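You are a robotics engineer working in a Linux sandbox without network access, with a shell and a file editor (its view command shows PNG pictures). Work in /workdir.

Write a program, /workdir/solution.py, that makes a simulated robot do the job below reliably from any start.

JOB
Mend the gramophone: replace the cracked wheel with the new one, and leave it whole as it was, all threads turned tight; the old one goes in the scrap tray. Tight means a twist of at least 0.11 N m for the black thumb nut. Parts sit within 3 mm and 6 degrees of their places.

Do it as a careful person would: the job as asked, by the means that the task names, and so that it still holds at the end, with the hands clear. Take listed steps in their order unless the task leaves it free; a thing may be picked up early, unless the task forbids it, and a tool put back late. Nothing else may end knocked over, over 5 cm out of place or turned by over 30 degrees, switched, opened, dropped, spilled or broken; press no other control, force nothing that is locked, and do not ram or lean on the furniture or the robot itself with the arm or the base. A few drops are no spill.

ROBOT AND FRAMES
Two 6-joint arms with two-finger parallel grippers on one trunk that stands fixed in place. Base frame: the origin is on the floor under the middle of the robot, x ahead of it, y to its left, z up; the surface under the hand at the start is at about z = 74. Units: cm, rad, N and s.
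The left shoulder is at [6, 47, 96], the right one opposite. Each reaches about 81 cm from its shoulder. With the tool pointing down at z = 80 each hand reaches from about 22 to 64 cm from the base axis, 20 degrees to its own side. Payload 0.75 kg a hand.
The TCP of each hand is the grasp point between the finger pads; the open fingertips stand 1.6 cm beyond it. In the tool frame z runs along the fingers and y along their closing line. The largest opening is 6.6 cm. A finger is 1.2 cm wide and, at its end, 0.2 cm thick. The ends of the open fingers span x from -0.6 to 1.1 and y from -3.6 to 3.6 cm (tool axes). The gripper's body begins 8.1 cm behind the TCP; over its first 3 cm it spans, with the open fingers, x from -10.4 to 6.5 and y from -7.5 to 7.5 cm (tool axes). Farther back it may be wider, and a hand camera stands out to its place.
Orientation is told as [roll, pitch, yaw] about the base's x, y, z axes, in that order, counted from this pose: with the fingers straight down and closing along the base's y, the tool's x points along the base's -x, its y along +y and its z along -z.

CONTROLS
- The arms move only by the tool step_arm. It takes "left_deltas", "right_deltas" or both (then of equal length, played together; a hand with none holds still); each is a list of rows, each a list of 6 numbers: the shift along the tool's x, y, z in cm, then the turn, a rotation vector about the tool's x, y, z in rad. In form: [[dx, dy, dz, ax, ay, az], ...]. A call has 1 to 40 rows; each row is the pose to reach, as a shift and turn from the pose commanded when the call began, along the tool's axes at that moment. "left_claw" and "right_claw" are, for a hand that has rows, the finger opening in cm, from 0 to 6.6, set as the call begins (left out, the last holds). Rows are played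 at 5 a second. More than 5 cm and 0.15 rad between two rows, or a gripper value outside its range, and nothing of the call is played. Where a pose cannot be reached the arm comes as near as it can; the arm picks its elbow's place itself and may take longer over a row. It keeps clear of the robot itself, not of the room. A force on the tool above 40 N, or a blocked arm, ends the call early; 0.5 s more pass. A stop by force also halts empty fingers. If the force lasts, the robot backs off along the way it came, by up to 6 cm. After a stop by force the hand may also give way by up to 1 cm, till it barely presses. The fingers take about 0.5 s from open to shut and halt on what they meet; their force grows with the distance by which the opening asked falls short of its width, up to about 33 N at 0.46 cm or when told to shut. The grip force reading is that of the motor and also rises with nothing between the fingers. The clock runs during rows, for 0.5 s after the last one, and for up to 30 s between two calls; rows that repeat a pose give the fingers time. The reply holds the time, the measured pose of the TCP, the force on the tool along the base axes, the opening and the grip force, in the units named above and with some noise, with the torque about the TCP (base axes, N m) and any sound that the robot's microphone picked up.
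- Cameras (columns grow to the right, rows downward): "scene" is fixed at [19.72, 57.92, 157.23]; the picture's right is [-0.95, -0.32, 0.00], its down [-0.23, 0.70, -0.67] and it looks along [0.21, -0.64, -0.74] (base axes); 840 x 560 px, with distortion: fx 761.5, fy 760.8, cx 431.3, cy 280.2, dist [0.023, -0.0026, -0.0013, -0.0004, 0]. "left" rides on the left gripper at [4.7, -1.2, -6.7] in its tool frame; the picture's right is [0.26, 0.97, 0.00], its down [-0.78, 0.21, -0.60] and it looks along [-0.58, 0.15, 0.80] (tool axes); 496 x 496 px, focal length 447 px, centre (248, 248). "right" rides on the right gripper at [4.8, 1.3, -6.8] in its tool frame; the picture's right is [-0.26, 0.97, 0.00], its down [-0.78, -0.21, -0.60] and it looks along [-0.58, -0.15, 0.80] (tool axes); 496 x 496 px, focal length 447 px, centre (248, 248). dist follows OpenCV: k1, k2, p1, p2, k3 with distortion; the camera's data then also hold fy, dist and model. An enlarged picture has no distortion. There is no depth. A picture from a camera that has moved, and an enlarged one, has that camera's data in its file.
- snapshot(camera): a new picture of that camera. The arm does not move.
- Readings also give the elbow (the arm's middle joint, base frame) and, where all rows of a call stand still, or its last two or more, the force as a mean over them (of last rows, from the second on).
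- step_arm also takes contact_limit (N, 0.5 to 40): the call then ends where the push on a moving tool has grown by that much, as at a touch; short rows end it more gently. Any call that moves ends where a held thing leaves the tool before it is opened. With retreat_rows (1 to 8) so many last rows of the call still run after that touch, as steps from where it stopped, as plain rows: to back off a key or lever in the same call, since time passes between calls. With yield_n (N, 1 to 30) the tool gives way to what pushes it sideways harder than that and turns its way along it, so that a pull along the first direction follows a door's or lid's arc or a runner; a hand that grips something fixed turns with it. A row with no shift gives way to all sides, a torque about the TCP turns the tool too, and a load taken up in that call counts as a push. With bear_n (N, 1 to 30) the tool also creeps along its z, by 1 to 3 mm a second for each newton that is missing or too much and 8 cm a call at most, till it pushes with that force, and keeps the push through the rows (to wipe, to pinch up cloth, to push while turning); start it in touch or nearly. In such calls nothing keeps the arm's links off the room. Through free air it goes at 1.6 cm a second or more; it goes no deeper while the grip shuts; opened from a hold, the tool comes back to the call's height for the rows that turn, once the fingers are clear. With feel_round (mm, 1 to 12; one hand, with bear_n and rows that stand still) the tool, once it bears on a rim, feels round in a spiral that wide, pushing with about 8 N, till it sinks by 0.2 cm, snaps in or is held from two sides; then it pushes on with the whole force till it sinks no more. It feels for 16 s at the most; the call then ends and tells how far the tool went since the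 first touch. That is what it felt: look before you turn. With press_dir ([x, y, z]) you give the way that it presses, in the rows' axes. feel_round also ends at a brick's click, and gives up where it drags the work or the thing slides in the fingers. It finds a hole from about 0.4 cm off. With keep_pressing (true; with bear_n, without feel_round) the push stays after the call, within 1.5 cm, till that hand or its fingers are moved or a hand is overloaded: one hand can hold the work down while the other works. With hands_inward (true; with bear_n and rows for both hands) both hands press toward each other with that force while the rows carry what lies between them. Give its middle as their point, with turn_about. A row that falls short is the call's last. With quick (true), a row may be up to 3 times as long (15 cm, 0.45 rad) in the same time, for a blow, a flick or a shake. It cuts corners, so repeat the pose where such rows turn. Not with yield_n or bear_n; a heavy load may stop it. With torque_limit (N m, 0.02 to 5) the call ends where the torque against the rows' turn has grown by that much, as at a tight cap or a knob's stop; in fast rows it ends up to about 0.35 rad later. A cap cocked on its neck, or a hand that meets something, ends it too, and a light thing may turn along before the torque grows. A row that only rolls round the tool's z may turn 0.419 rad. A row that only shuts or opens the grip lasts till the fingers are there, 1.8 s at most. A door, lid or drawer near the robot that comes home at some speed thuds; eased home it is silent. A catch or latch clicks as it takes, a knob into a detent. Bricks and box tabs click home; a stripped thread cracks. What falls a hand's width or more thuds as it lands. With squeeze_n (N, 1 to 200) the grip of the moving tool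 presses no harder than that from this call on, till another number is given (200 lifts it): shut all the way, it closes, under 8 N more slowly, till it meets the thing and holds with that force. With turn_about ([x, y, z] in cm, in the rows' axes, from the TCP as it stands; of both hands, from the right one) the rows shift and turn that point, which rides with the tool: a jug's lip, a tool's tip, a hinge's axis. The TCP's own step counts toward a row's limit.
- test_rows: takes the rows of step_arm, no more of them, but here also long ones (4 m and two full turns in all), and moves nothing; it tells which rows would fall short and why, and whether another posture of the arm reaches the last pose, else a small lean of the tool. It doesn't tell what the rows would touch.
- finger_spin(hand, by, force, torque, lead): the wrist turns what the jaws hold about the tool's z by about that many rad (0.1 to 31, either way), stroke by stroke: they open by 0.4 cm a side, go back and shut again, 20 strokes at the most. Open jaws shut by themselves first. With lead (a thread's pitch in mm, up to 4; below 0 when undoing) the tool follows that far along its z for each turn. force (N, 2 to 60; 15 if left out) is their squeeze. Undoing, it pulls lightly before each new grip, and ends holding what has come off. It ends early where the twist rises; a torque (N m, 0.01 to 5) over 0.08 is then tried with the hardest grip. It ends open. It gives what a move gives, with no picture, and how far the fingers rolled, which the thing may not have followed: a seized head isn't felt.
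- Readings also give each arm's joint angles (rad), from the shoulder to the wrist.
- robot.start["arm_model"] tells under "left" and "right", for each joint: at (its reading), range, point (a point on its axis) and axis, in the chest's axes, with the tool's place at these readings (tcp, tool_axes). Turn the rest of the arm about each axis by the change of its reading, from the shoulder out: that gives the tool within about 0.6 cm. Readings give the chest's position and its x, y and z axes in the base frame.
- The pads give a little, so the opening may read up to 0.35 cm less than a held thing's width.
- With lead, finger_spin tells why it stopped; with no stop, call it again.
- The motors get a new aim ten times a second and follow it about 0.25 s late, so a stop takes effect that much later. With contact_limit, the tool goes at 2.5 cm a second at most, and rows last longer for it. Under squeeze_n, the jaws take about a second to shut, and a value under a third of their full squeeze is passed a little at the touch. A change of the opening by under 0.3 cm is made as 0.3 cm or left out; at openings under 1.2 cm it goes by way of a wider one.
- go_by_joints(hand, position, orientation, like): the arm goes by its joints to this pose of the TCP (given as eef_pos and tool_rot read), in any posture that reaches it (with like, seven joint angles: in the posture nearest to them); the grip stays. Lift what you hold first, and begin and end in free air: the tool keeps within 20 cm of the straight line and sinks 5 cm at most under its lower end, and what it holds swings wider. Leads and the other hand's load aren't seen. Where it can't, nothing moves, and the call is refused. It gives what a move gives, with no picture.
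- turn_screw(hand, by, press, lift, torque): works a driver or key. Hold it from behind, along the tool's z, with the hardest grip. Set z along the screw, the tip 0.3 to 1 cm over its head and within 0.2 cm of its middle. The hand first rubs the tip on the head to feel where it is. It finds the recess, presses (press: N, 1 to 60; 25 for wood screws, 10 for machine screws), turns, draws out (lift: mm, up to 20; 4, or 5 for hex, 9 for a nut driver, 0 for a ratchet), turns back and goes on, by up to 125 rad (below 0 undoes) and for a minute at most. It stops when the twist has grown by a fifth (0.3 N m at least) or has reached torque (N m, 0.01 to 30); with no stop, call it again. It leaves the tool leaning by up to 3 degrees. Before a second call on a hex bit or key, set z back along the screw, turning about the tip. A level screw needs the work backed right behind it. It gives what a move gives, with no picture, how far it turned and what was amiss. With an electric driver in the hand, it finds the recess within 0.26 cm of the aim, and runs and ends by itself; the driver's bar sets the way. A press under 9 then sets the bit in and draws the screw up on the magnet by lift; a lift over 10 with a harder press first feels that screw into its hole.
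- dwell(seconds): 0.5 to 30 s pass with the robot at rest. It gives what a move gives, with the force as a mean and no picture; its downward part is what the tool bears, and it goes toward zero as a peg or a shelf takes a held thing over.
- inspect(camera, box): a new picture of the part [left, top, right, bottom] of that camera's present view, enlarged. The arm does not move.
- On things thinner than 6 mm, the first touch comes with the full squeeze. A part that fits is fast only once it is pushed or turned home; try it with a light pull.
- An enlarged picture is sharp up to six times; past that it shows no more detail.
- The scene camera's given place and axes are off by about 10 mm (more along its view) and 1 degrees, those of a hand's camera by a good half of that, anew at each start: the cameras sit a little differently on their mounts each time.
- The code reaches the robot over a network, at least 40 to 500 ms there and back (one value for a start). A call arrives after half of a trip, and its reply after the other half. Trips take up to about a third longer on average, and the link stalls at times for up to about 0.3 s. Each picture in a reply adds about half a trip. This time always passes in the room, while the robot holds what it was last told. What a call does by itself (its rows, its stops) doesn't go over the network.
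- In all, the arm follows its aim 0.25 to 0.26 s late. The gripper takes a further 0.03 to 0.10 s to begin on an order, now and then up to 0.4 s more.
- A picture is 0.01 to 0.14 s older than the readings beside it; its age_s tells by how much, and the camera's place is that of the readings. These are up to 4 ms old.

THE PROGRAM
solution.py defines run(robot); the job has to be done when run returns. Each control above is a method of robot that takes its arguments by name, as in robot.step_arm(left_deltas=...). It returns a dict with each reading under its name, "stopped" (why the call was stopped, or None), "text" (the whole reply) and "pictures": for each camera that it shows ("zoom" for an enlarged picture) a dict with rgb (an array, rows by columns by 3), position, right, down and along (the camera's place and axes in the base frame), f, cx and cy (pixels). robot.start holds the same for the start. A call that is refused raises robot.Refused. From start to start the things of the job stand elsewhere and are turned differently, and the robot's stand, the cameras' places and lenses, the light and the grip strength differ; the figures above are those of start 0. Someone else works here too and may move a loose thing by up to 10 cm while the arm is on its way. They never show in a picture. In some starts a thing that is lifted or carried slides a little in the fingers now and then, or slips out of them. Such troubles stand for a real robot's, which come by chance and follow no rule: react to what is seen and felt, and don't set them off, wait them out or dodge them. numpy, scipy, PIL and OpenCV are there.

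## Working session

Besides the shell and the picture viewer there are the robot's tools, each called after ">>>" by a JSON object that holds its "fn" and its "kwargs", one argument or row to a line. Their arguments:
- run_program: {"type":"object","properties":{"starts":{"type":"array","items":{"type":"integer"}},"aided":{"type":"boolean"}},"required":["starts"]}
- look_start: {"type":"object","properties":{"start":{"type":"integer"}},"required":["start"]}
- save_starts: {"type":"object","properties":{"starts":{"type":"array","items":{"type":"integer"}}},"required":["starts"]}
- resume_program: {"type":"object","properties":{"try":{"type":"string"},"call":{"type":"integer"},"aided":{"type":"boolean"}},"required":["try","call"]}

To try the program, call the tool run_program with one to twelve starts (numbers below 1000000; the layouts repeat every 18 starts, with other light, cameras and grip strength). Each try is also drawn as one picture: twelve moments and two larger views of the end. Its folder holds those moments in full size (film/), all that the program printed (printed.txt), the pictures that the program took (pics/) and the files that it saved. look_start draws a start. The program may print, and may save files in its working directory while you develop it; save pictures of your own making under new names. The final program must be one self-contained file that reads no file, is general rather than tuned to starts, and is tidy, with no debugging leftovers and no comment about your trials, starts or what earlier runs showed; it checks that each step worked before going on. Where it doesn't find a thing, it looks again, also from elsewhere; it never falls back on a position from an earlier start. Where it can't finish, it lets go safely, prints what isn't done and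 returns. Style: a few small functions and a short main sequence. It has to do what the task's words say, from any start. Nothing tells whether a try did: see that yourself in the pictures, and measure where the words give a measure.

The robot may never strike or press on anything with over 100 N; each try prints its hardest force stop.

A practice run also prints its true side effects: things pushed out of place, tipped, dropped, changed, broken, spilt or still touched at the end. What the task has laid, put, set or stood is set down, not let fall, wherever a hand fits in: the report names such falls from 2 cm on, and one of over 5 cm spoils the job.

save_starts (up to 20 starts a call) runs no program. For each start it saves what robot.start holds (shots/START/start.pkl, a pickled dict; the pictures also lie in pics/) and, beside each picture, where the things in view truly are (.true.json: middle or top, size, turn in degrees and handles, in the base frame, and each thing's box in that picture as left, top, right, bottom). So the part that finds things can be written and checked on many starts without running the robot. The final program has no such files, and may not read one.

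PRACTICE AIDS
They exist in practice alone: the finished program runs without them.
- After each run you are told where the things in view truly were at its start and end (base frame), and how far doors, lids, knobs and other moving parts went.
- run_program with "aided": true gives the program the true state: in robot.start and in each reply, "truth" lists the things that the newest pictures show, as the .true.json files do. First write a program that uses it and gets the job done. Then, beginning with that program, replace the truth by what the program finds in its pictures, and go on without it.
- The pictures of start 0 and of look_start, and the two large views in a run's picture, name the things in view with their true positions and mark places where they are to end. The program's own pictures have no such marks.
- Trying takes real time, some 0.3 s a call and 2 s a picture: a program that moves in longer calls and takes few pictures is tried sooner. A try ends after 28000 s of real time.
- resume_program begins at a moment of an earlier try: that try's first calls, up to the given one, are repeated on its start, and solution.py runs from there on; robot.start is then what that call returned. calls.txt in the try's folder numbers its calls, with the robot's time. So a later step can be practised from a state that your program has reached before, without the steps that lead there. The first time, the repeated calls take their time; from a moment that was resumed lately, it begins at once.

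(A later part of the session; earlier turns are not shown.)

```bash
cd /workdir; python3 -c "
import json,os,glob,pickle
for i in range(18):
    if not os.path.exists(f'shots/{i}/start.pkl'): continue
    th={}
    for f in glob.glob(f'shots/{i}/pics/*.true.json'):
        for t in json.load(open(f))['things']: th[t['name']]=t
    d=pickle.load(open(f'shots/{i}/start.pkl','rb'))
    print('---',i, d['left_eef_pos'],d['left_tool_rot'],d['right_eef_pos'],d['right_tool_rot'],d['pictures']['scene']['position'],d['pictures']['scene']['f'],d['pictures']['left']['f'],d['pictures']['right']['f'], d['chest position'])
    s=''
    for n in sorted(th):
        t=th[n]
        if n in('brass spacer','gramophone platter','scrap tray inside','red portable gramophone'): continue
        if 'size' not in t: print(t); continue
        s+=f\" {n[:14]} {t.get('centre',t.get('top'))} y{t['yaw']:.0f} t{t.get('tilt')};\"
    print(s)
"
```

```text
--- 0 [30.46, 18.11, 107.44] [0.016, 0.016, -0.002] [27.37, -9.32, 107.17] [-0.018, 0.01, 0.005] [ 19.72  57.92 157.23] 761.5 447.1 447.1 [-0.01, 0.01, 96.02]
 black thumb nu [43.5, 15.5, 86.7] y-90 t0; new wheel [31.9, -6.3, 75.2] y-52 t17; scrap tray [50.1, -11.4, 75.5] y-95 t0; spares board [33.9, -12.7, 74.4] y-105 t0;
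--- 1 [30.94, 17.28, 106.59] [0.017, 0.016, -0.002] [32.89, -12.85, 102.28] [-0.017, 0.014, 0.003] [ 17.27  67.43 138.53] 761.5 447.1 447.1 [0.01, -0.01, 96.0]
 black thumb nu [43.5, 10.5, 86.7] y-90 t0; new wheel [33.8, -15.8, 75.4] y-28 t0; scrap tray [50.0, -15.7, 75.5] y-70 t0; spares board [30.8, -19.8, 74.4] y-98 t0;
--- 2 [29.81, 19.16, 111.4] [0.017, 0.016, -0.004] [26.39, -11.76, 109.45] [-0.019, 0.01, 0.005] [  5.25  86.5  173.02] 761.5 447.1 447.1 [-0.01, -0.01, 96.0]
 black thumb nu [48.5, 15.5, 86.7] y-90 t0; new wheel [44.0, -13.0, 75.3] y-162 t19; scrap tray [54.7, -15.0, 75.5] y-89 t0; spares board [39.6, -10.9, 74.4] y-105 t0;
--- 4 [34.69, 23.33, 108.25] [0.012, 0.017, -0.004] [27.99, -6.44, 106.25] [-0.021, 0.012, 0.005] [ 15.2  -60.58 149.88] 648.5 447.1 447.1 [-0.01, 0.0, 95.99]
 black thumb nu [43.5, 15.5, 86.7] y-90 t0; new wheel [30.1, -9.1, 75.4] y-179 t0; scrap tray [47.6, -17.2, 75.5] y-108 t0; spares board [34.5, -12.0, 74.4] y-90 t0;
--- 5 [27.8, 8.19, 109.18] [0.019, 0.012, -0.005] [26.04, -12.47, 107.72] [-0.016, 0.009, 0.007] [ 23.    73.83 141.42] 761.5 447.1 447.1 [-0.02, -0.01, 96.0]
 black thumb nu [43.5, 10.5, 86.7] y-90 t0; new wheel [32.7, -21.0, 75.2] y50 t15; scrap tray [47.0, -18.6, 75.5] y-84 t0; spares board [34.3, -14.8, 74.4] y-84 t0;
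--- 6 [35.73, 21.67, 106.16] [0.014, 0.016, -0.003] [27.86, -7.52, 109.21] [-0.017, 0.011, 0.009] [ 12.79 -59.63 143.74] 652.5 447.1 447.1 [0.0, 0.03, 95.98]
 black thumb nu [43.5, 15.5, 86.7] y-90 t0; gramophone lea [73.5, 18.4, 87.3] y-93 t0; new wheel [36.8, -8.2, 75.4] y161 t0; scrap tray [48.4, -14.8, 75.5] y-100 t0; spares board [34.1, -12.1, 74.4] y-108 t0;
--- 7 [32.62, 13.73, 104.94] [0.019, 0.014, -0.003] [33.72, -10.16, 102.21] [-0.019, 0.012, 0.004] [ 12.14  72.7  139.81] 761.5 447.1 447.1 [0.01, -0.01, 95.99]
 black thumb nu [53.5, 15.5, 86.7] y-90 t0; new wheel [43.4, -14.4, 75.4] y-108 t0; scrap tray [58.0, -13.4, 75.5] y-88 t0; spares board [44.1, -10.1, 74.4] y-73 t0;
--- 8 [32.64, 13.64, 102.3] [0.017, 0.014, -0.002] [32.53, -13.63, 102.28] [-0.016, 0.016, 0.005] [ -8.63 -47.53 190.27] 761.5 447.1 447.1 [-0.0, -0.02, 95.99]
{'name': 'light tent light switch', 'centre': [44.4, -49.0, 84.3], 'handles': [[44.4, -49.0, 84.7]], 'moves': 'turns', 'axis': [0.0, 1.0, 0.0], 'pivot': [44.5, -49.0, 84.0], 'now': -10.0, 'shut_open': [-10.0, 10.0]}
 black thumb nu [48.5, 15.5, 86.7] y-90 t0; new wheel [42.8, -17.2, 75.4] y-48 t0; scrap tray [56.0, -15.4, 75.5] y-119 t0; spares board [39.9, -12.5, 74.4] y-91 t0;
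--- 9 [33.39, 70.9, 104.81] [-0.016, 0.023, 0.0] [32.1, -14.69, 102.32] [-0.018, 0.014, 0.003] [  2.25  82.28 164.56] 615.5 447.1 447.1 [0.0, -0.01, 95.99]
{'name': 'small yellow t-shirt', 'centre': [51.0, 54.2, 77.0], 'corners': [[52.4, 46.6, 80.3], [60.5, 54.4, 76.6], [46.8, 63.8, 74.5], [40.5, 50.9, 74.5]], 'top_z': 84.0, 'own_corners': [[45.6, 52.6, 74.1], [46.9, 58.8, 74.1], [49.2, 63.7, 74.1], [55.5, 52.4, 74.1]], 'lies_open': 0.21, 'neck': [49.8, 59.3, 77.3], 'box': [0, 20, 139, 238]}
 black thumb nu [43.5, 10.5, 86.7] y-90 t0; new wheel [31.2, -22.4, 75.4] y111 t0; scrap tray [49.2, -16.8, 75.5] y-100 t0; spares board [34.9, -22.3, 74.4] y-79 t0;
--- 10 [33.88, 70.37, 107.36] [-0.017, 0.023, 0.004] [31.7, -15.61, 106.72] [-0.017, 0.014, 0.004] [ 10.86 -33.89 171.44] 610.3 447.1 447.1 [-0.02, -0.0, 95.99]
{'name': 'small yellow t-shirt', 'centre': [56.0, 54.2, 77.0], 'corners': [[57.3, 46.6, 80.3], [65.5, 54.4, 76.6], [51.8, 63.8, 74.5], [45.5, 50.9, 74.5]], 'top_z': 84.0, 'own_corners': [[50.6, 52.6, 74.1], [51.8, 58.8, 74.1], [54.2, 63.8, 74.1], [60.5, 52.4, 74.1]], 'lies_open': 0.21, 'neck': [54.8, 59.3, 77.3], 'box': [0, 109, 148, 305]}
 black thumb nu [48.5, 10.5, 86.7] y-90 t0; new wheel [39.7, -23.0, 75.4] y73 t0; scrap tray [53.4, -21.7, 75.5] y-94 t0; spares board [39.5, -18.4, 74.4] y-116 t0;
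--- 11 [36.21, 20.82, 102.36] [0.012, 0.016, -0.003] [34.17, -8.45, 102.16] [-0.019, 0.014, 0.005] [-6.0000e-02 -1.7080e+01  2.0008e+02] 761.5 447.1 447.1 [-0.0, 0.01, 95.99]
{'name': 'light tent light switch', 'centre': [39.4, -49.0, 84.3], 'handles': [[39.4, -49.0, 84.7]], 'moves': 'turns', 'axis': [0.0, 1.0, 0.0], 'pivot': [39.5, -49.0, 84.0], 'now': -10.0, 'shut_open': [-10.0, 10.0]}
 black thumb nu [43.5, 15.5, 86.7] y-90 t0; gramophone lea [70.5, 2.7, 87.3] y-80 t0; new wheel [37.4, -15.1, 75.4] y-98 t0; scrap tray [49.6, -16.4, 75.5] y-85 t0; spares board [32.7, -12.7, 74.4] y-85 t0;
--- 12 [31.45, 16.27, 109.28] [0.017, 0.014, -0.003] [26.86, -10.56, 105.64] [-0.017, 0.012, 0.002] [  8.66  72.15 138.4 ] 761.5 447.1 447.1 [-0.0, 0.01, 95.99]
 black thumb nu [43.5, 10.5, 86.7] y-90 t0; new wheel [34.2, -11.2, 75.2] y-18 t17; scrap tray [48.4, -18.4, 75.5] y-100 t0; spares board [33.5, -17.0, 74.4] y-89 t0;
--- 13 [34.73, 23.23, 104.92] [0.014, 0.017, -0.003] [28.7, -3.13, 105.65] [-0.021, 0.012, 0.007] [-11.74  68.36 137.29] 761.5 447.1 447.1 [-0.01, -0.0, 96.01]
 black thumb nu [43.5, 20.5, 86.7] y-90 t0; gramophone lea [71.1, 23.5, 87.3] y-88 t0; new wheel [33.3, -8.3, 75.4] y-21 t0; scrap tray [50.7, -4.8, 75.5] y-81 t0; spares board [37.2, -10.3, 74.4] y-85 t0;
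--- 14 [32.49, 14.02, 102.23] [0.019, 0.014, -0.005] [32.25, -14.29, 102.34] [-0.018, 0.014, 0.003] [ 12.16  52.02 156.26] 761.5 447.1 447.1 [-0.01, 0.01, 96.01]
 black thumb nu [48.5, 10.5, 86.7] y-90 t0; new wheel [35.2, -18.0, 75.4] y151 t0; scrap tray [53.6, -14.2, 75.5] y-80 t0; spares board [39.2, -15.3, 74.4] y-89 t0;
--- 15 [25.98, 13.05, 109.57] [0.019, 0.012, -0.002] [31.54, -15.92, 108.18] [-0.016, 0.012, 0.003] [-22.58 -47.65 138.8 ] 747.1 447.1 447.1 [-0.0, 0.01, 96.0]
 black thumb nu [43.5, 10.5, 86.7] y-90 t0; new wheel [30.5, -14.7, 75.4] y98 t0; scrap tray [50.6, -19.0, 75.5] y-100 t0; spares board [32.6, -15.7, 74.4] y-100 t0;
--- 16 [31.74, 15.54, 102.32] [0.016, 0.016, -0.003] [33.53, -10.88, 102.21] [-0.017, 0.014, 0.005] [  3.21  61.15 125.39] 761.5 447.1 447.1 [0.01, -0.01, 95.98]
 black thumb nu [48.5, 10.5, 86.7] y-90 t0; new wheel [39.8, -11.2, 75.2] y129 t17; scrap tray [53.9, -15.8, 75.5] y-98 t0; spares board [37.8, -16.6, 74.4] y-97 t0;
--- 17 [35.54, 22.07, 105.29] [0.014, 0.017, -0.004] [28.01, -6.91, 104.85] [-0.021, 0.012, 0.005] [ 21.71  73.07 141.97] 761.5 447.1 447.1 [-0.01, 0.0, 95.99]
 black thumb nu [48.5, 20.5, 86.7] y-90 t0; new wheel [35.4, -12.0, 75.4] y173 t0; scrap tray [55.0, -12.9, 75.5] y-121 t0; spares board [36.1, -7.1, 74.4] y-82 t0;
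```

```bash
cd /workdir; python3 -c "
from PIL import Image
import os
ids=[i for i in range(18) if os.path.exists(f'shots/{i}/start.pkl')]
im=Image.new('RGB',(330*6,330*4))
for j,i in enumerate(ids[:12]):
    for k,c in enumerate(['left','right']):
        im.paste(Image.open(f'shots/{i}/pics/000_{c}.png').resize((330,330)),(((j%3)*2+k)*330,(j//3)*330))
im.save(f'pics/hands.png')
"
```

```text
(no output)
```

View /workdir/pics/hands.png

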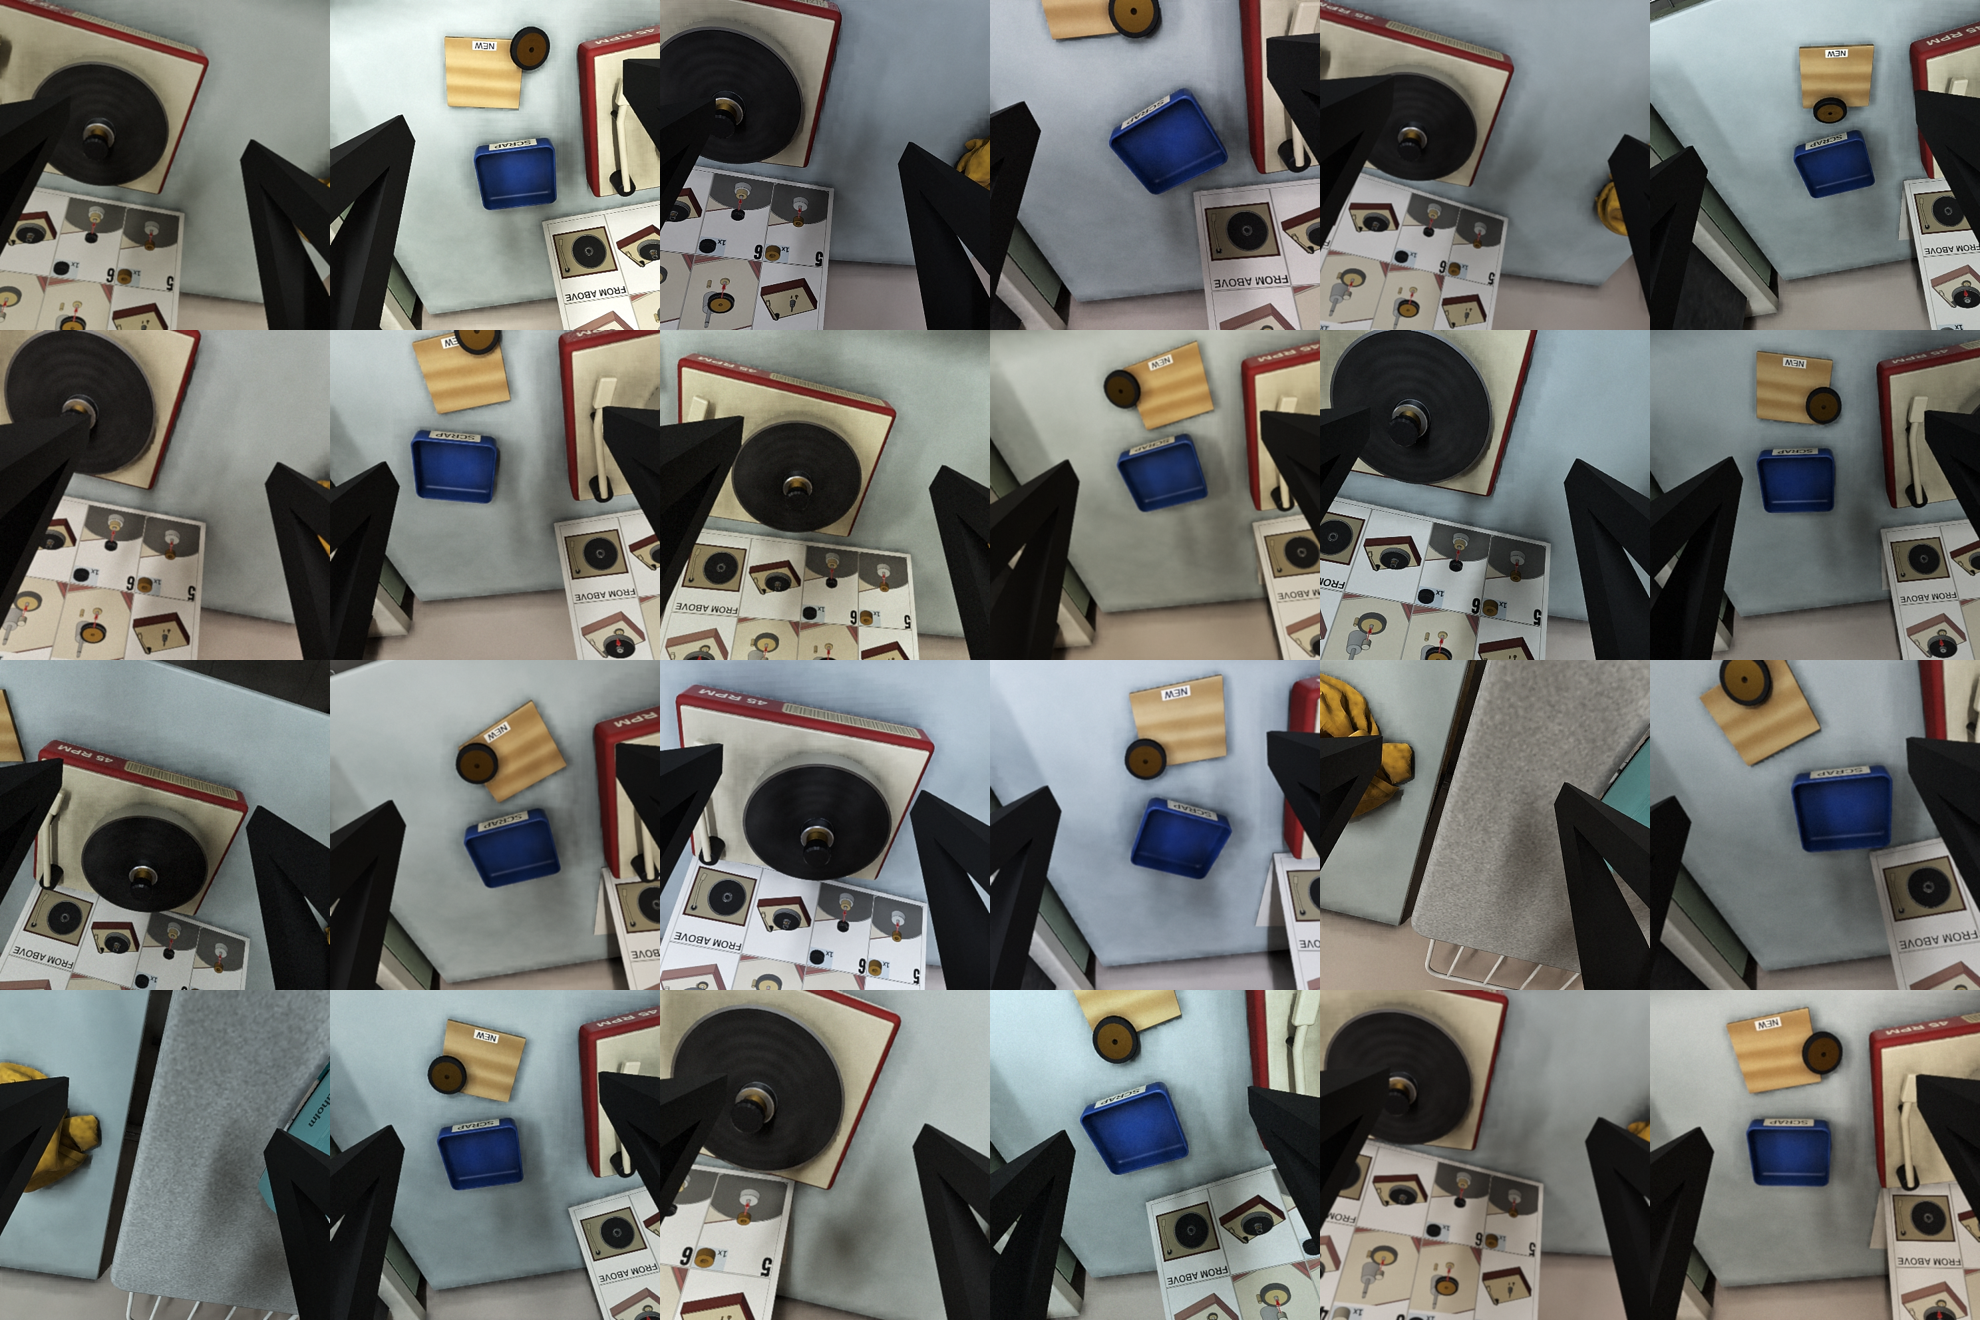

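```bash
cd /workdir; cat > solution.py <<'E'
import os,sys
def run(robot):
    print(os.getcwd(), os.listdir('.'), sys.version)
    print(robot.start.get('truth'))
    for box in ([60,250,200,390],[150,220,290,360],[230,190,370,330],[300,170,420,290],[110,350,250,490],[200,310,340,450],[290,260,440,410],[380,300,560,460],[560,310,680,400]):
        r=robot.inspect(camera='scene',box=box)
    print(r['text'])
    print({k:(v if k!='rgb' else v.shape) for k,v in r['pictures']['zoom'].items()})
    r=robot.inspect(camera='left',box=[60,110,200,250])
    print({k:(v if k!='rgb' else v.shape) for k,v in r['pictures']['zoom'].items()})
    r=robot.step_arm(left_deltas=[[0,0,1,0,0,0]])
    print(r['text']); print(r.keys(), r['pictures'].keys())
E
```

```text
(no output)
```

>>> {"fn": "run_program", "kwargs": {
  "starts": [12],
  "aided": true
}}

```text
start 12: the program ran to its end; ended at 2 s after 11 calls; force stops 0; side effects: none; picture: runs/003_start12/film.png
truly, at the start (base frame, cm): new wheel middle [34.2, -11.2, 75.2], turned -18.0 degrees; gramophone platter middle [43.5, 10.5, 82.6], turned -90.0 degrees; brass spacer middle [43.5, 10.5, 85.2], turned -90.0 degrees; black thumb nut middle [43.5, 10.5, 86.7], turned -90.0 degrees; scrap tray inside top [48.4, -18.4, 74.4], turned -100.0 degrees; spares board middle [33.5, -17.0, 74.4], turned -89.0 degrees; red portable gramophone middle [43.5, 8.0, 80.4], turned -90.0 degrees; scrap tray middle [48.4, -18.4, 75.5], turned -100.0 degrees
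truly, at the end (base frame, cm): new wheel middle [34.2, -11.2, 75.2], turned -18.0 degrees; gramophone platter middle [43.5, 10.5, 82.6], turned -90.0 degrees; brass spacer middle [43.5, 10.5, 85.2], turned -90.0 degrees; black thumb nut middle [43.5, 10.5, 86.7], turned -90.0 degrees; scrap tray inside top [48.4, -18.4, 74.4], turned -100.0 degrees; spares board middle [33.5, -17.0, 74.4], turned -89.0 degrees; red portable gramophone middle [43.5, 8.0, 80.4], turned -90.0 degrees; scrap tray middle [48.4, -18.4, 75.5], turned -100.0 degrees
ss spacer', 'centre': [43.5, 10.5, 85.2], 'size': [2.4, 2.3, 1.2], 'yaw': -90.0, 'tilt': 0, 'foot_top_z': [84.6, 85.8]}, {'name': 'black thumb nut', 'centre': [43.5, 10.5, 86.7], 'size': [2.8, 2.8, 1.6], 'yaw': -90.0, 'tilt': 0, 'foot_top_z': [85.9, 87.5]}, {'name': 'scrap tray inside', 'top': [48.4, -18.4, 74.4], 'size': [11.0, 10.0], 'yaw': -100.0}, {'name': 'spares board', 'centre': [33.5, -17.0, 74.4], 'size': [10.0, 9.0, 0.9], 'yaw': -89.0, 'tilt': 0, 'foot_top_z': [74.0, 74.9]}, {'name': 'red portable gramophone', 'centre': [43.5, 8.0, 80.4], 'size': [27.0, 22.0, 12.8], 'yaw': -90.0, 'tilt': 0, 'foot_top_z': [74.0, 86.7]}, {'name': 'scrap tray', 'centre': [48.4, -18.4, 75.5], 'size': [12.0, 11.0, 3.0], 'yaw': -100.0, 'tilt': 0, 'foot_top_z': [74.0, 77.0]}]
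6.26 times; it has an f, cx and cy of its own
{'position': array([  8.66,  72.15, 138.4 ]), 'right': array([-0.8326, -0.5539,  0.    ]), 'down': array([-0.2773,  0.4168, -0.8656]), 'along': array([ 0.4795, -0.7207, -0.5007]), 'f': 4770.3, 'cx': -760.4, 'cy': -186.9, 'age_s': 0.094, 'rgb': (564, 840, 3)}
{'position': array([ 26.75,  15.05, 116.12]), 'right': array([-0.2515,  0.9676,  0.0253]), 'down': array([0.7883, 0.1895, 0.5854]), 'along': array([ 0.5615,  0.1672, -0.8104]), 'f': 1583.9, 'cx': 666.1, 'cy': 488.9, 'age_s': 0.123, 'rgb': (496, 496, 3)}
t: 1.8
left_eef_pos: [31.47, 16.2, 108.42]
left_tool_rot: [0.017, 0.015, -0.003]
left_force: [2.0, -4.0, 2.1]
left_ft_torque: [0.05, 0.01, 0.01]
left_width: 6.61
left_grasp_force: 0.1
left_joint angles: [0.878, 0.161, 0.0, 1.285, 0.002, 1.719, 0.874]
left_elbow: [12.81, 38.82, 124.71]
right_eef_pos: [26.86, -10.56, 105.64]
right_tool_rot: [-0.017, 0.012, 0.004]
right_force: [0.0, 0.5, 0.2]
right_ft_torque: [0.05, -0.05, -0.01]
right_width: 6.61
right_grasp_force: 0.1
right_joint angles: [1.049, 0.223, 0.0, 1.292, 0.002, 1.648, 1.045]
right_elbow: [12.2, -36.22, 123.89]
left joints allow a turn about the tool's z of: [3.84, -2.094]
chest position: [-0.0, 0.01, 95.99]
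chest axes: [[1.0, 0.0, 0.0], [0.0, 1.0, 0.0], [0.0, 0.0, 1.0]]
dict_keys(['stopped', 'text', 't', 'left_eef_pos', 'left_tool_rot', 'left_force', 'left_ft_torque', 'left_width', 'left_grasp_force', 'left_joint angles', 'left_elbow', 'right_eef_pos', 'right_tool_rot', 'right_force', 'right_ft_torque', 'right_width', 'right_grasp_force', 'right_joint angles', 'right_elbow', "left joints allow a turn about the tool's z of", 'chest position', 'chest axes', 'truth', 'pictures']) dict_keys([])
```

```bash
cd /workdir; ls -R runs/003_start12; head -c 600 runs/003_start12/printed.txt; cat runs/003_start12/calls.txt; python3 -c "
from PIL import Image
import glob
fs=sorted(glob.glob('runs/003_start12/pics/*zoom*.png'))
im=Image.new('RGB',(560*3,560*3))
for j,f in enumerate(fs[:9]):
    im.paste(Image.open(f),((j%3)*560,(j//3)*560))
im.save('pics/leaf.png')
"
```

```text
runs/003_start12:
calls.txt
film
film.png
pics
printed.txt
solution.py

runs/003_start12/film:
00_0s.png
01_0s.png
02_0s.png
03_0s.png
04_0s.png
05_0s.png
06_2s.png
07_2s.png
08_2s.png
09_2s.png
10_2s.png
11_2s.png

runs/003_start12/pics:
000_left.json
000_left.png
000_right.json
000_right.png
000_scene.json
000_scene.png
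001_zoom.json
001_zoom.png
002_zoom.json
002_zoom.png
003_zoom.json
003_zoom.png
004_zoom.json
004_zoom.png
005_zoom.json
005_zoom.png
006_zoom.json
006_zoom.png
007_zoom.json
007_zoom.png
008_zoom.json
008_zoom.png
009_zoom.json
009_zoom.png
010_zoom.json
010_zoom.png
/workdir/runs/003_start12 ['.link', 'solution.py', 'printed.txt', 'pics'] 3.13.15 (main, Aug  5 2026, 12:25:43) [GCC 15.3.0]
[{'name': 'new wheel', 'centre': [34.2, -11.2, 75.2], 'size': [5.1, 5.0, 1.0], 'yaw': -18.0, 'tilt': 17, 'foot_top_z': [73.8, 76.6]}, {'name': 'gramophone platter', 'centre': [43.5, 10.5, 82.6], 'size': [16.9, 16.9, 4.0], 'yaw': -90.0, 'tilt': 0, 'foot_top_z': [80.6, 84.6]}, {'name': 'brass spacer', 'centre': [43.5, 10.5, 85.2], 'size': [2.4, 2.3, 1.2], 'yaw': -90.0, 'tilt': 0, 'foot_top_z': [84.6, 85.8]}, {'name': 'black thumb nut', 'centre': [43.5, 10.5, 86.7], 'size':1 0.1 s inspect
2 0.2 s inspect
3 0.3 s inspect
4 0.4 s inspect
5 0.5 s inspect
6 0.6 s inspect
7 0.7 s inspect
8 0.8 s inspect
9 0.9 s inspect
10 1.0 s inspect
11 1.8 s step_arm
```

View /workdir/pics/leaf.png

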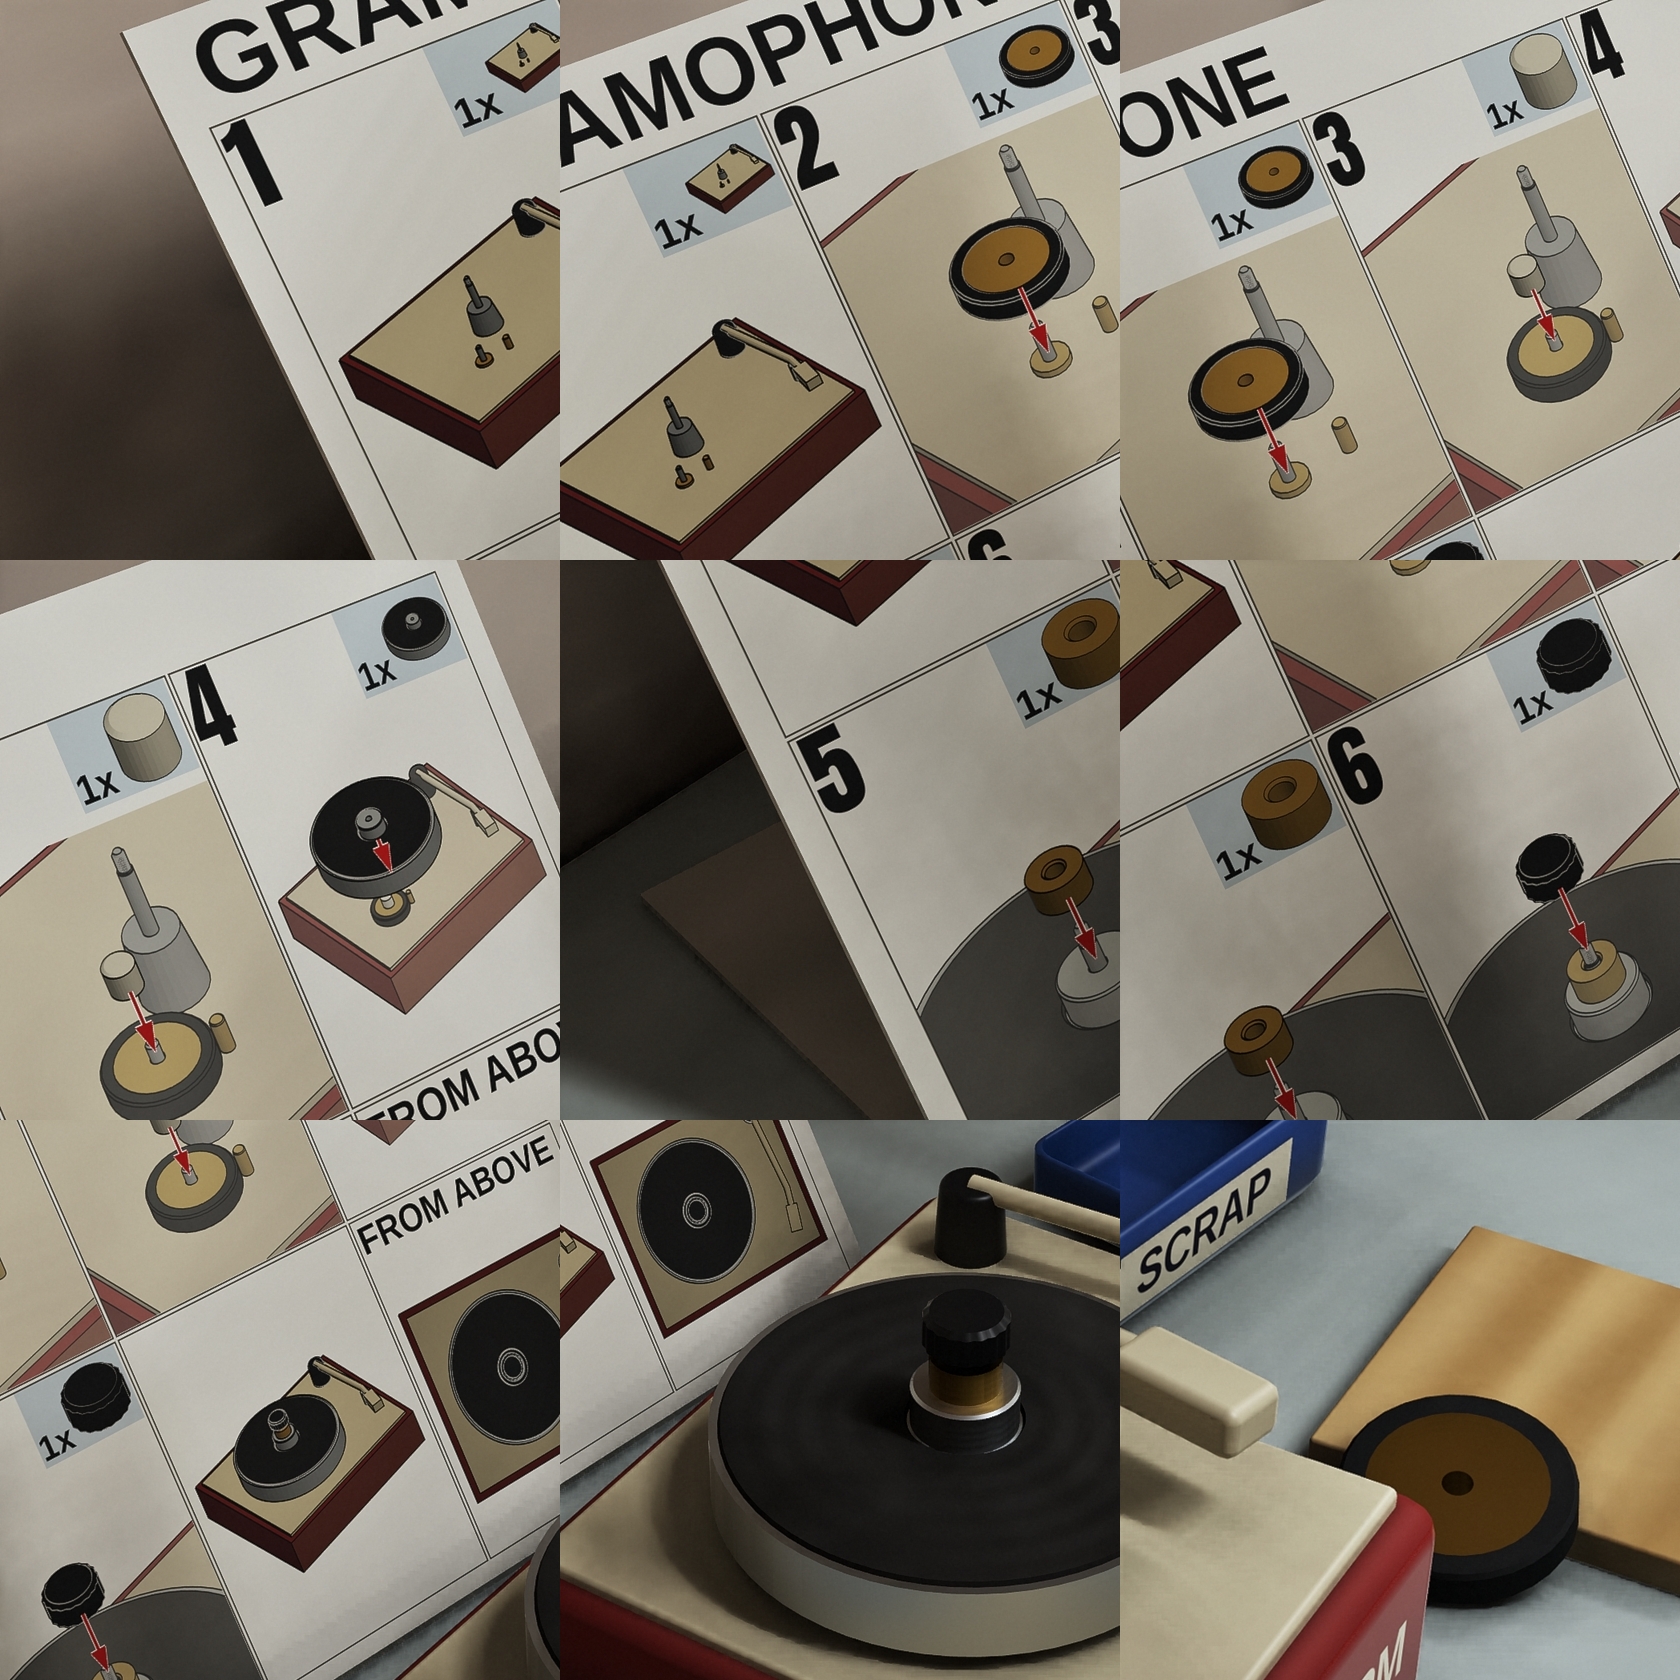

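```bash
mkdir -p /workdir/dev; cd /workdir; cat > dev/base.py <<'E'
import numpy as np, pickle, time
from scipy.spatial.transform import Rotation as Rot
np.set_printoptions(precision=3,suppress=True,linewidth=160)
R0=np.diag([-1.,1,-1])
def ori(roll=0,pitch=0,yaw=0): return Rot.from_euler('xyz',[roll,pitch,yaw]).as_matrix()@R0
class Log:
    """wraps robot; stores every call"""
    def __init__(s,robot):
        s.r=robot; s.start=robot.start; s.Refused=robot.Refused; s.f=open('log.pkl','wb'); s.last=robot.start; s.n=0
        pickle.dump(('start',{},robot.start),s.f)
    def __getattr__(s,name):
        def call(**k):
            out=getattr(s.r,name)(**k); s.n+=1
            pickle.dump((name,k,out),s.f); s.f.flush()
            if 'left_eef_pos' in out: s.last=out
            return out
        return call
def load(run):
    import glob
    f=open(glob.glob(f'/workdir/runs/{run}*/log.pkl')[0],'rb'); L=[]
    while True:
        try: L.append(pickle.load(f))
        except EOFError: return L
def pose(r,h): return np.array(r[h+'_eef_pos']),ori(*r[h+'_tool_rot'])
def move(rb,h,p,R,speed=3.,hold=0,**k):
    p0,Rc=pose(rb.last,h)
    d=Rc.T@(np.array(p)-p0); w=Rot.from_matrix(Rc.T@R).as_rotvec()
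    n=int(min(40-hold,max(1,np.ceil(np.linalg.norm(d)/speed),np.ceil(np.linalg.norm(w)/0.12))))
    rows=[list(map(float,np.r_[d,w]*(i+1)/n)) for i in range(n)]
    rows+=[rows[-1]]*hold
    return rb.step_arm(**{h+'_deltas':rows},**k)
def claw(rb,h,w,**k): return rb.step_arm(**{h+'_deltas':[[0]*6],h+'_claw':w},**k)
def err(rb,h,p,R):
    p0,Rc=pose(rb.last,h); return np.r_[p0-p,np.degrees(Rot.from_matrix(Rc@R.T).as_rotvec())]
E
cat > solution.py <<'E'
import sys; sys.path.insert(0,'/workdir/dev')
from base import *
def run(robot):
    rb=Log(robot); h='left'
    S=np.array([43.5,10.5,0])
    t=time.time()
    for dp,o in [((-12,0,102),(0,0,0)),((-3,0,105),(0,.35,0)),((0,0,95),(0,0,0)),((0,0,95),(0,0,-.75)),((0,0,95),(0,0,-1.5)),((0,0,95),(0,0,.6)),((-8,8,100),(0,0,-.75)),((0,14,100),(0,0,-1.5)),((0,22,92),(0,0,-1.7)),((-15,-5,92),(0,0,0.2)),((0,0,91),(0,0,0))]:
        p=S+dp; R=ori(*o)
        for i in range(4):
            r=move(rb,h,p,R); print(dp,o,err(rb,h,p,R),r['left_force'],r['t'],round(time.time()-t,1))
        r=rb.snapshot(camera='left')
    print(r['text'])
    rb.snapshot(camera='scene')
    p=S+(-5,25,91); move(rb,h,p,ori()); p=S+(-5,25,82); move(rb,h,p,ori())
    for w in (6.6,5,3,1.5,0):
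        r=claw(rb,h,w); print(r['left_width'],r['left_grasp_force'],r['t']); rb.snapshot(camera='left')
    rb.snapshot(camera='scene')
    for w in (6.6,5,3,1.5,0):
        r=claw(rb,'right',w); print(r['right_width'],r['right_grasp_force'],r['t']); rb.snapshot(camera='right')
E
```

```text
(no output)
```

>>> {"fn": "run_program", "kwargs": {
  "starts": [12]
}}

```text
start 12: the program ran to its end; ended at 64 s after 79 calls; force stops 0; side effects: none; picture: runs/004_start12/film.png
truly, at the start (base frame, cm): new wheel middle [34.2, -11.2, 75.2], turned -18.0 degrees; gramophone platter middle [43.5, 10.5, 82.6], turned -90.0 degrees; brass spacer middle [43.5, 10.5, 85.2], turned -90.0 degrees; black thumb nut middle [43.5, 10.5, 86.7], turned -90.0 degrees; scrap tray inside top [48.4, -18.4, 74.4], turned -100.0 degrees; spares board middle [33.5, -17.0, 74.4], turned -89.0 degrees; red portable gramophone middle [43.5, 8.0, 80.4], turned -90.0 degrees; scrap tray middle [48.4, -18.4, 75.5], turned -100.0 degrees
truly, at the end (base frame, cm): new wheel middle [34.2, -11.2, 75.2], turned -18.0 degrees; gramophone platter middle [43.5, 10.5, 82.6], turned -90.0 degrees; brass spacer middle [43.5, 10.5, 85.2], turned -90.0 degrees; black thumb nut middle [43.5, 10.5, 86.7], turned -90.0 degrees; scrap tray inside top [48.4, -18.4, 74.4], turned -100.0 degrees; small yellow t-shirt middle [51.0, 54.2, 77.0], its own corners (two of the hem, then the upper outer ends) [[45.6, 52.6, 74.1], [46.9, 58.8, 74.1], [49.2, 63.7, 74.1], [55.5, 52.4, 74.1]], the middle of its top edge [49.8, 59.3, 77.3], 21% lying open; red portable gramophone middle [43.5, 8.0, 80.4], turned -90.0 degrees; spares board middle [33.5, -17.0, 74.4], turned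 -89.0 degrees; gramophone leaflet middle [69.7, 14.5, 87.3], turned -100.0 degrees; scrap tray middle [48.4, -18.4, 75.5], turned -100.0 degrees
102  0.18  -0.057] [1.1, -1.7, 0.5] 20.1 17.3
(0, 0, 95) (0, 0, 0.6) [ 0.06   0.23  -0.1    0.268  0.32  -0.459] [1.7, -0.5, 0.1] 24.3 20.7
(0, 0, 95) (0, 0, 0.6) [ 0.16   0.16  -0.1    0.     0.     0.516] [4.6, -3.5, 0.9] 25.1 21.5
(0, 0, 95) (0, 0, 0.6) [ 0.05   0.12  -0.12   0.141  0.098  0.458] [1.4, -1.4, -0.5] 25.9 22.0
(0, 0, 95) (0, 0, 0.6) [-0.07   0.03  -0.1   -0.005  0.413 -0.058] [2.3, -1.9, -0.6] 26.6 22.5
(-8, 8, 100) (0, 0, -0.75) [ 0.15  -0.33  -0.01  -0.033 -0.204  0.057] [4.0, -4.5, 0.5] 29.7 24.9
(-8, 8, 100) (0, 0, -0.75) [-0.12  -0.03   0.04   0.006 -0.162 -0.114] [4.2, -5.1, 0.9] 30.5 25.6
(-8, 8, 100) (0, 0, -0.75) [-0.14  -0.01   0.07   0.005 -0.162 -0.344] [2.4, -3.4, 1.1] 31.2 26.1
(-8, 8, 100) (0, 0, -0.75) [-0.1    0.07   0.06  -0.084  0.078 -0.344] [0.8, -2.4, -0.3] 32.0 26.7
(0, 14, 100) (0, 0, -1.5) [-0.27   0.16   0.15  -0.316  0.379  0.457] [-5.3, 3.4, -2.0] 34.1 28.5
(0, 14, 100) (0, 0, -1.5) [-0.07   0.11   0.05  -0.351  0.09   0.057] [-5.3, 3.2, -1.3] 34.8 29.0
(0, 14, 100) (0, 0, -1.5) [ 0.2    0.12   0.     0.008 -0.114 -0.057] [-6.1, 3.1, -1.8] 35.6 29.7
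(0, 14, 100) (0, 0, -1.5) [ 0.2    0.1    0.02   0.008 -0.114 -0.057] [-0.9, 1.9, 0.1] 36.4 30.2
(0, 22, 92) (0, 0, -1.7) [ 0.22  -0.58  -0.14   0.314  0.19   0.001] [5.4, -2.5, -1.3] 37.8 31.4
(0, 22, 92) (0, 0, -1.7) [ 0.03  -0.13  -0.15   0.307  0.133 -0.229] [5.9, -3.3, 0.2] 38.6 31.9
(0, 22, 92) (0, 0, -1.7) [-0.01   0.04  -0.02  -0.299 -0.076 -0.114] [3.4, -1.2, -0.8] 39.4 32.4
(0, 22, 92) (0, 0, -1.7) [-0.08   0.12  -0.01  -0.269  0.151 -0.   ] [3.2, -1.9, -1.3] 40.1 32.9
(-15, -5, 92) (0, 0, 0.2) [ 0.07   0.48   0.09   0.63  -1.101 -0.225] [-2.5, 6.5, -1.0] 44.0 35.9
(-15, -5, 92) (0, 0, 0.2) [-0.06  -0.01  -0.01   0.248 -0.066  0.229] [-2.9, 5.2, -1.0] 44.8 36.4
(-15, -5, 92) (0, 0, 0.2) [-0.11  -0.09  -0.02  -0.023  0.112  0.344] [-2.6, 5.8, -1.3] 45.5 36.9
(-15, -5, 92) (0, 0, 0.2) [-0.06  -0.07  -0.02  -0.023  0.112 -0.172] [-3.7, 4.7, 0.5] 46.3 37.7
(0, 0, 91) (0, 0, 0) [ 0.09  -0.25   0.04  -0.401  0.113  0.401] [-6.2, 5.6, -1.0] 48.2 39.1
(0, 0, 91) (0, 0, 0) [ 0.14  -0.22   0.02  -0.229  0.115 -0.114] [-1.5, 1.4, 0.2] 48.9 39.6
(0, 0, 91) (0, 0, 0) [-0.03  -0.01  -0.52   0.23   0.515 -0.288] [4.7, -5.8, 0.4] 49.7 40.1
(0, 0, 91) (0, 0, 0) [ 0.05   0.11  -0.57   0.574  0.228 -0.288] [3.5, -3.7, -1.5] 50.5 40.6
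taken
6.61 0.0 55.1
5.01 0.0 56.0
3.0 0.0 57.1
1.51 0.1 58.1
0.0 26.1 59.2
6.61 0.0 60.1
5.01 0.1 61.0
3.0 0.0 62.1
1.51 0.1 63.1
0.0 25.9 64.2
```

```bash
cd /workdir; head -22 runs/004_start12/printed.txt; cat > dev/mont.py <<'E'
import sys,glob
from PIL import Image, ImageDraw
def mont(fs,out,cols=4,size=496):
    rows=(len(fs)+cols-1)//cols
    im=Image.new('RGB',(size*cols,size*rows))
    for j,f in enumerate(fs):
        a=Image.open(f).convert('RGB') if isinstance(f,str) else Image.fromarray(f)
        s=size/max(a.size); a=a.resize((int(a.size[0]*s),int(a.size[1]*s)),Image.LANCZOS)
        if isinstance(f,str): ImageDraw.Draw(a).text((3,3),f.split('/')[-1],fill=(255,0,255))
        im.paste(a,((j%cols)*size,(j//cols)*size))
    im.save(out)
if __name__=='__main__':
    mont(sys.argv[4:],sys.argv[1],int(sys.argv[2]),int(sys.argv[3]))
E
ls runs/004_start12/pics/*.png | wc -l; python3 dev/mont.py pics/m.png 4 420 $(ls runs/004_start12/pics/*left.png | tail -16)
```

```text
(-12, 0, 102) (0, 0, 0) [ 0.02   0.1    0.59  -0.401 -0.115 -0.   ] [-0.1, -0.8, 2.2] 1.4 1.0
(-12, 0, 102) (0, 0, 0) [ 0.12  -0.09  -0.05   0.    -0.286  0.115] [1.0, -0.5, 2.7] 2.1 1.5
(-12, 0, 102) (0, 0, 0) [-0.04  -0.05  -0.2   -0.     0.115  0.115] [1.3, -1.2, 2.0] 2.9 2.1
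(-12, 0, 102) (0, 0, 0) [-0.05   0.02  -0.21   0.229  0.115  0.114] [-1.1, -0.1, 0.3] 3.7 2.6
(-3, 0, 105) (0, 0.35, 0) [-0.88  -0.34  -0.93  -0.558 -2.977 -0.39 ] [-8.7, 6.3, -6.5] 5.2 4.2
(-3, 0, 105) (0, 0.35, 0) [-0.48  -0.93  -0.87  -2.15  -4.055  0.004] [-1.7, -0.8, -4.3] 6.0 5.2
(-3, 0, 105) (0, 0.35, 0) [-0.87  -0.38  -1.63   0.002 -1.776  0.115] [5.8, -7.2, -0.1] 6.7 5.8
(-3, 0, 105) (0, 0.35, 0) [-0.72  -0.27  -1.4   -0.542 -1.948  0.187] [-4.6, 3.9, -5.7] 7.5 6.3
(0, 0, 95) (0, 0, 0) [-0.31   0.99   0.07   1.089  1.49  -0.014] [7.4, -6.6, 0.6] 9.0 7.8
(0, 0, 95) (0, 0, 0) [-0.19   0.35   0.07   0.172  0.057 -0.401] [-3.3, 2.2, -2.0] 9.7 8.3
(0, 0, 95) (0, 0, 0) [ 0.04  -0.15   0.81  -0.345 -0.687 -0.174] [-6.0, 7.0, -1.6] 10.5 8.9
(0, 0, 95) (0, 0, 0) [ 0.17  -0.34   0.62  -0.687 -0.917  0.109] [1.3, -0.9, 2.4] 11.3 9.8
(0, 0, 95) (0, 0, -0.75) [-0.12  -0.11  -0.27   0.078  0.084  0.573] [-1.1, -0.8, 1.4] 13.3 11.5
(0, 0, 95) (0, 0, -0.75) [-0.18  -0.14  -0.35  -0.086  0.159 -0.458] [-0.7, -0.1, 0.9] 14.1 12.0
(0, 0, 95) (0, 0, -0.75) [-0.29   0.07  -0.31   0.471  0.501 -0.458] [-5.6, 5.0, -2.2] 14.9 12.6
(0, 0, 95) (0, 0, -0.75) [-0.08   0.06   0.13   0.195  0.21   0.   ] [-6.5, 6.3, -1.1] 15.6 13.1
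(0, 0, 95) (0, 0, -1.5) [ 0.21  -0.19   0.13  -0.47  -0.611  0.69 ] [1.3, -0.1, 1.3] 17.7 15.4
(0, 0, 95) (0, 0, -1.5) [ 0.08  -0.07   0.08  -0.098 -0.237 -0.057] [2.5, -3.0, 1.2] 18.6 16.1
(0, 0, 95) (0, 0, -1.5) [-0.02  -0.02  -0.12   0.     0.    -0.057] [2.4, -2.7, 2.1] 19.3 16.7
(0, 0, 95) (0, 0, -1.5) [-0.05   0.03  -0.12   0.102  0.18  -0.057] [1.1, -1.7, 0.5] 20.1 17.3
(0, 0, 95) (0, 0, 0.6) [ 0.06   0.23  -0.1    0.268  0.32  -0.459] [1.7, -0.5, 0.1] 24.3 20.7
(0, 0, 95) (0, 0, 0.6) [ 0.16   0.16  -0.1    0.     0.     0.516] [4.6, -3.5, 0.9] 25.1 21.5
26
```

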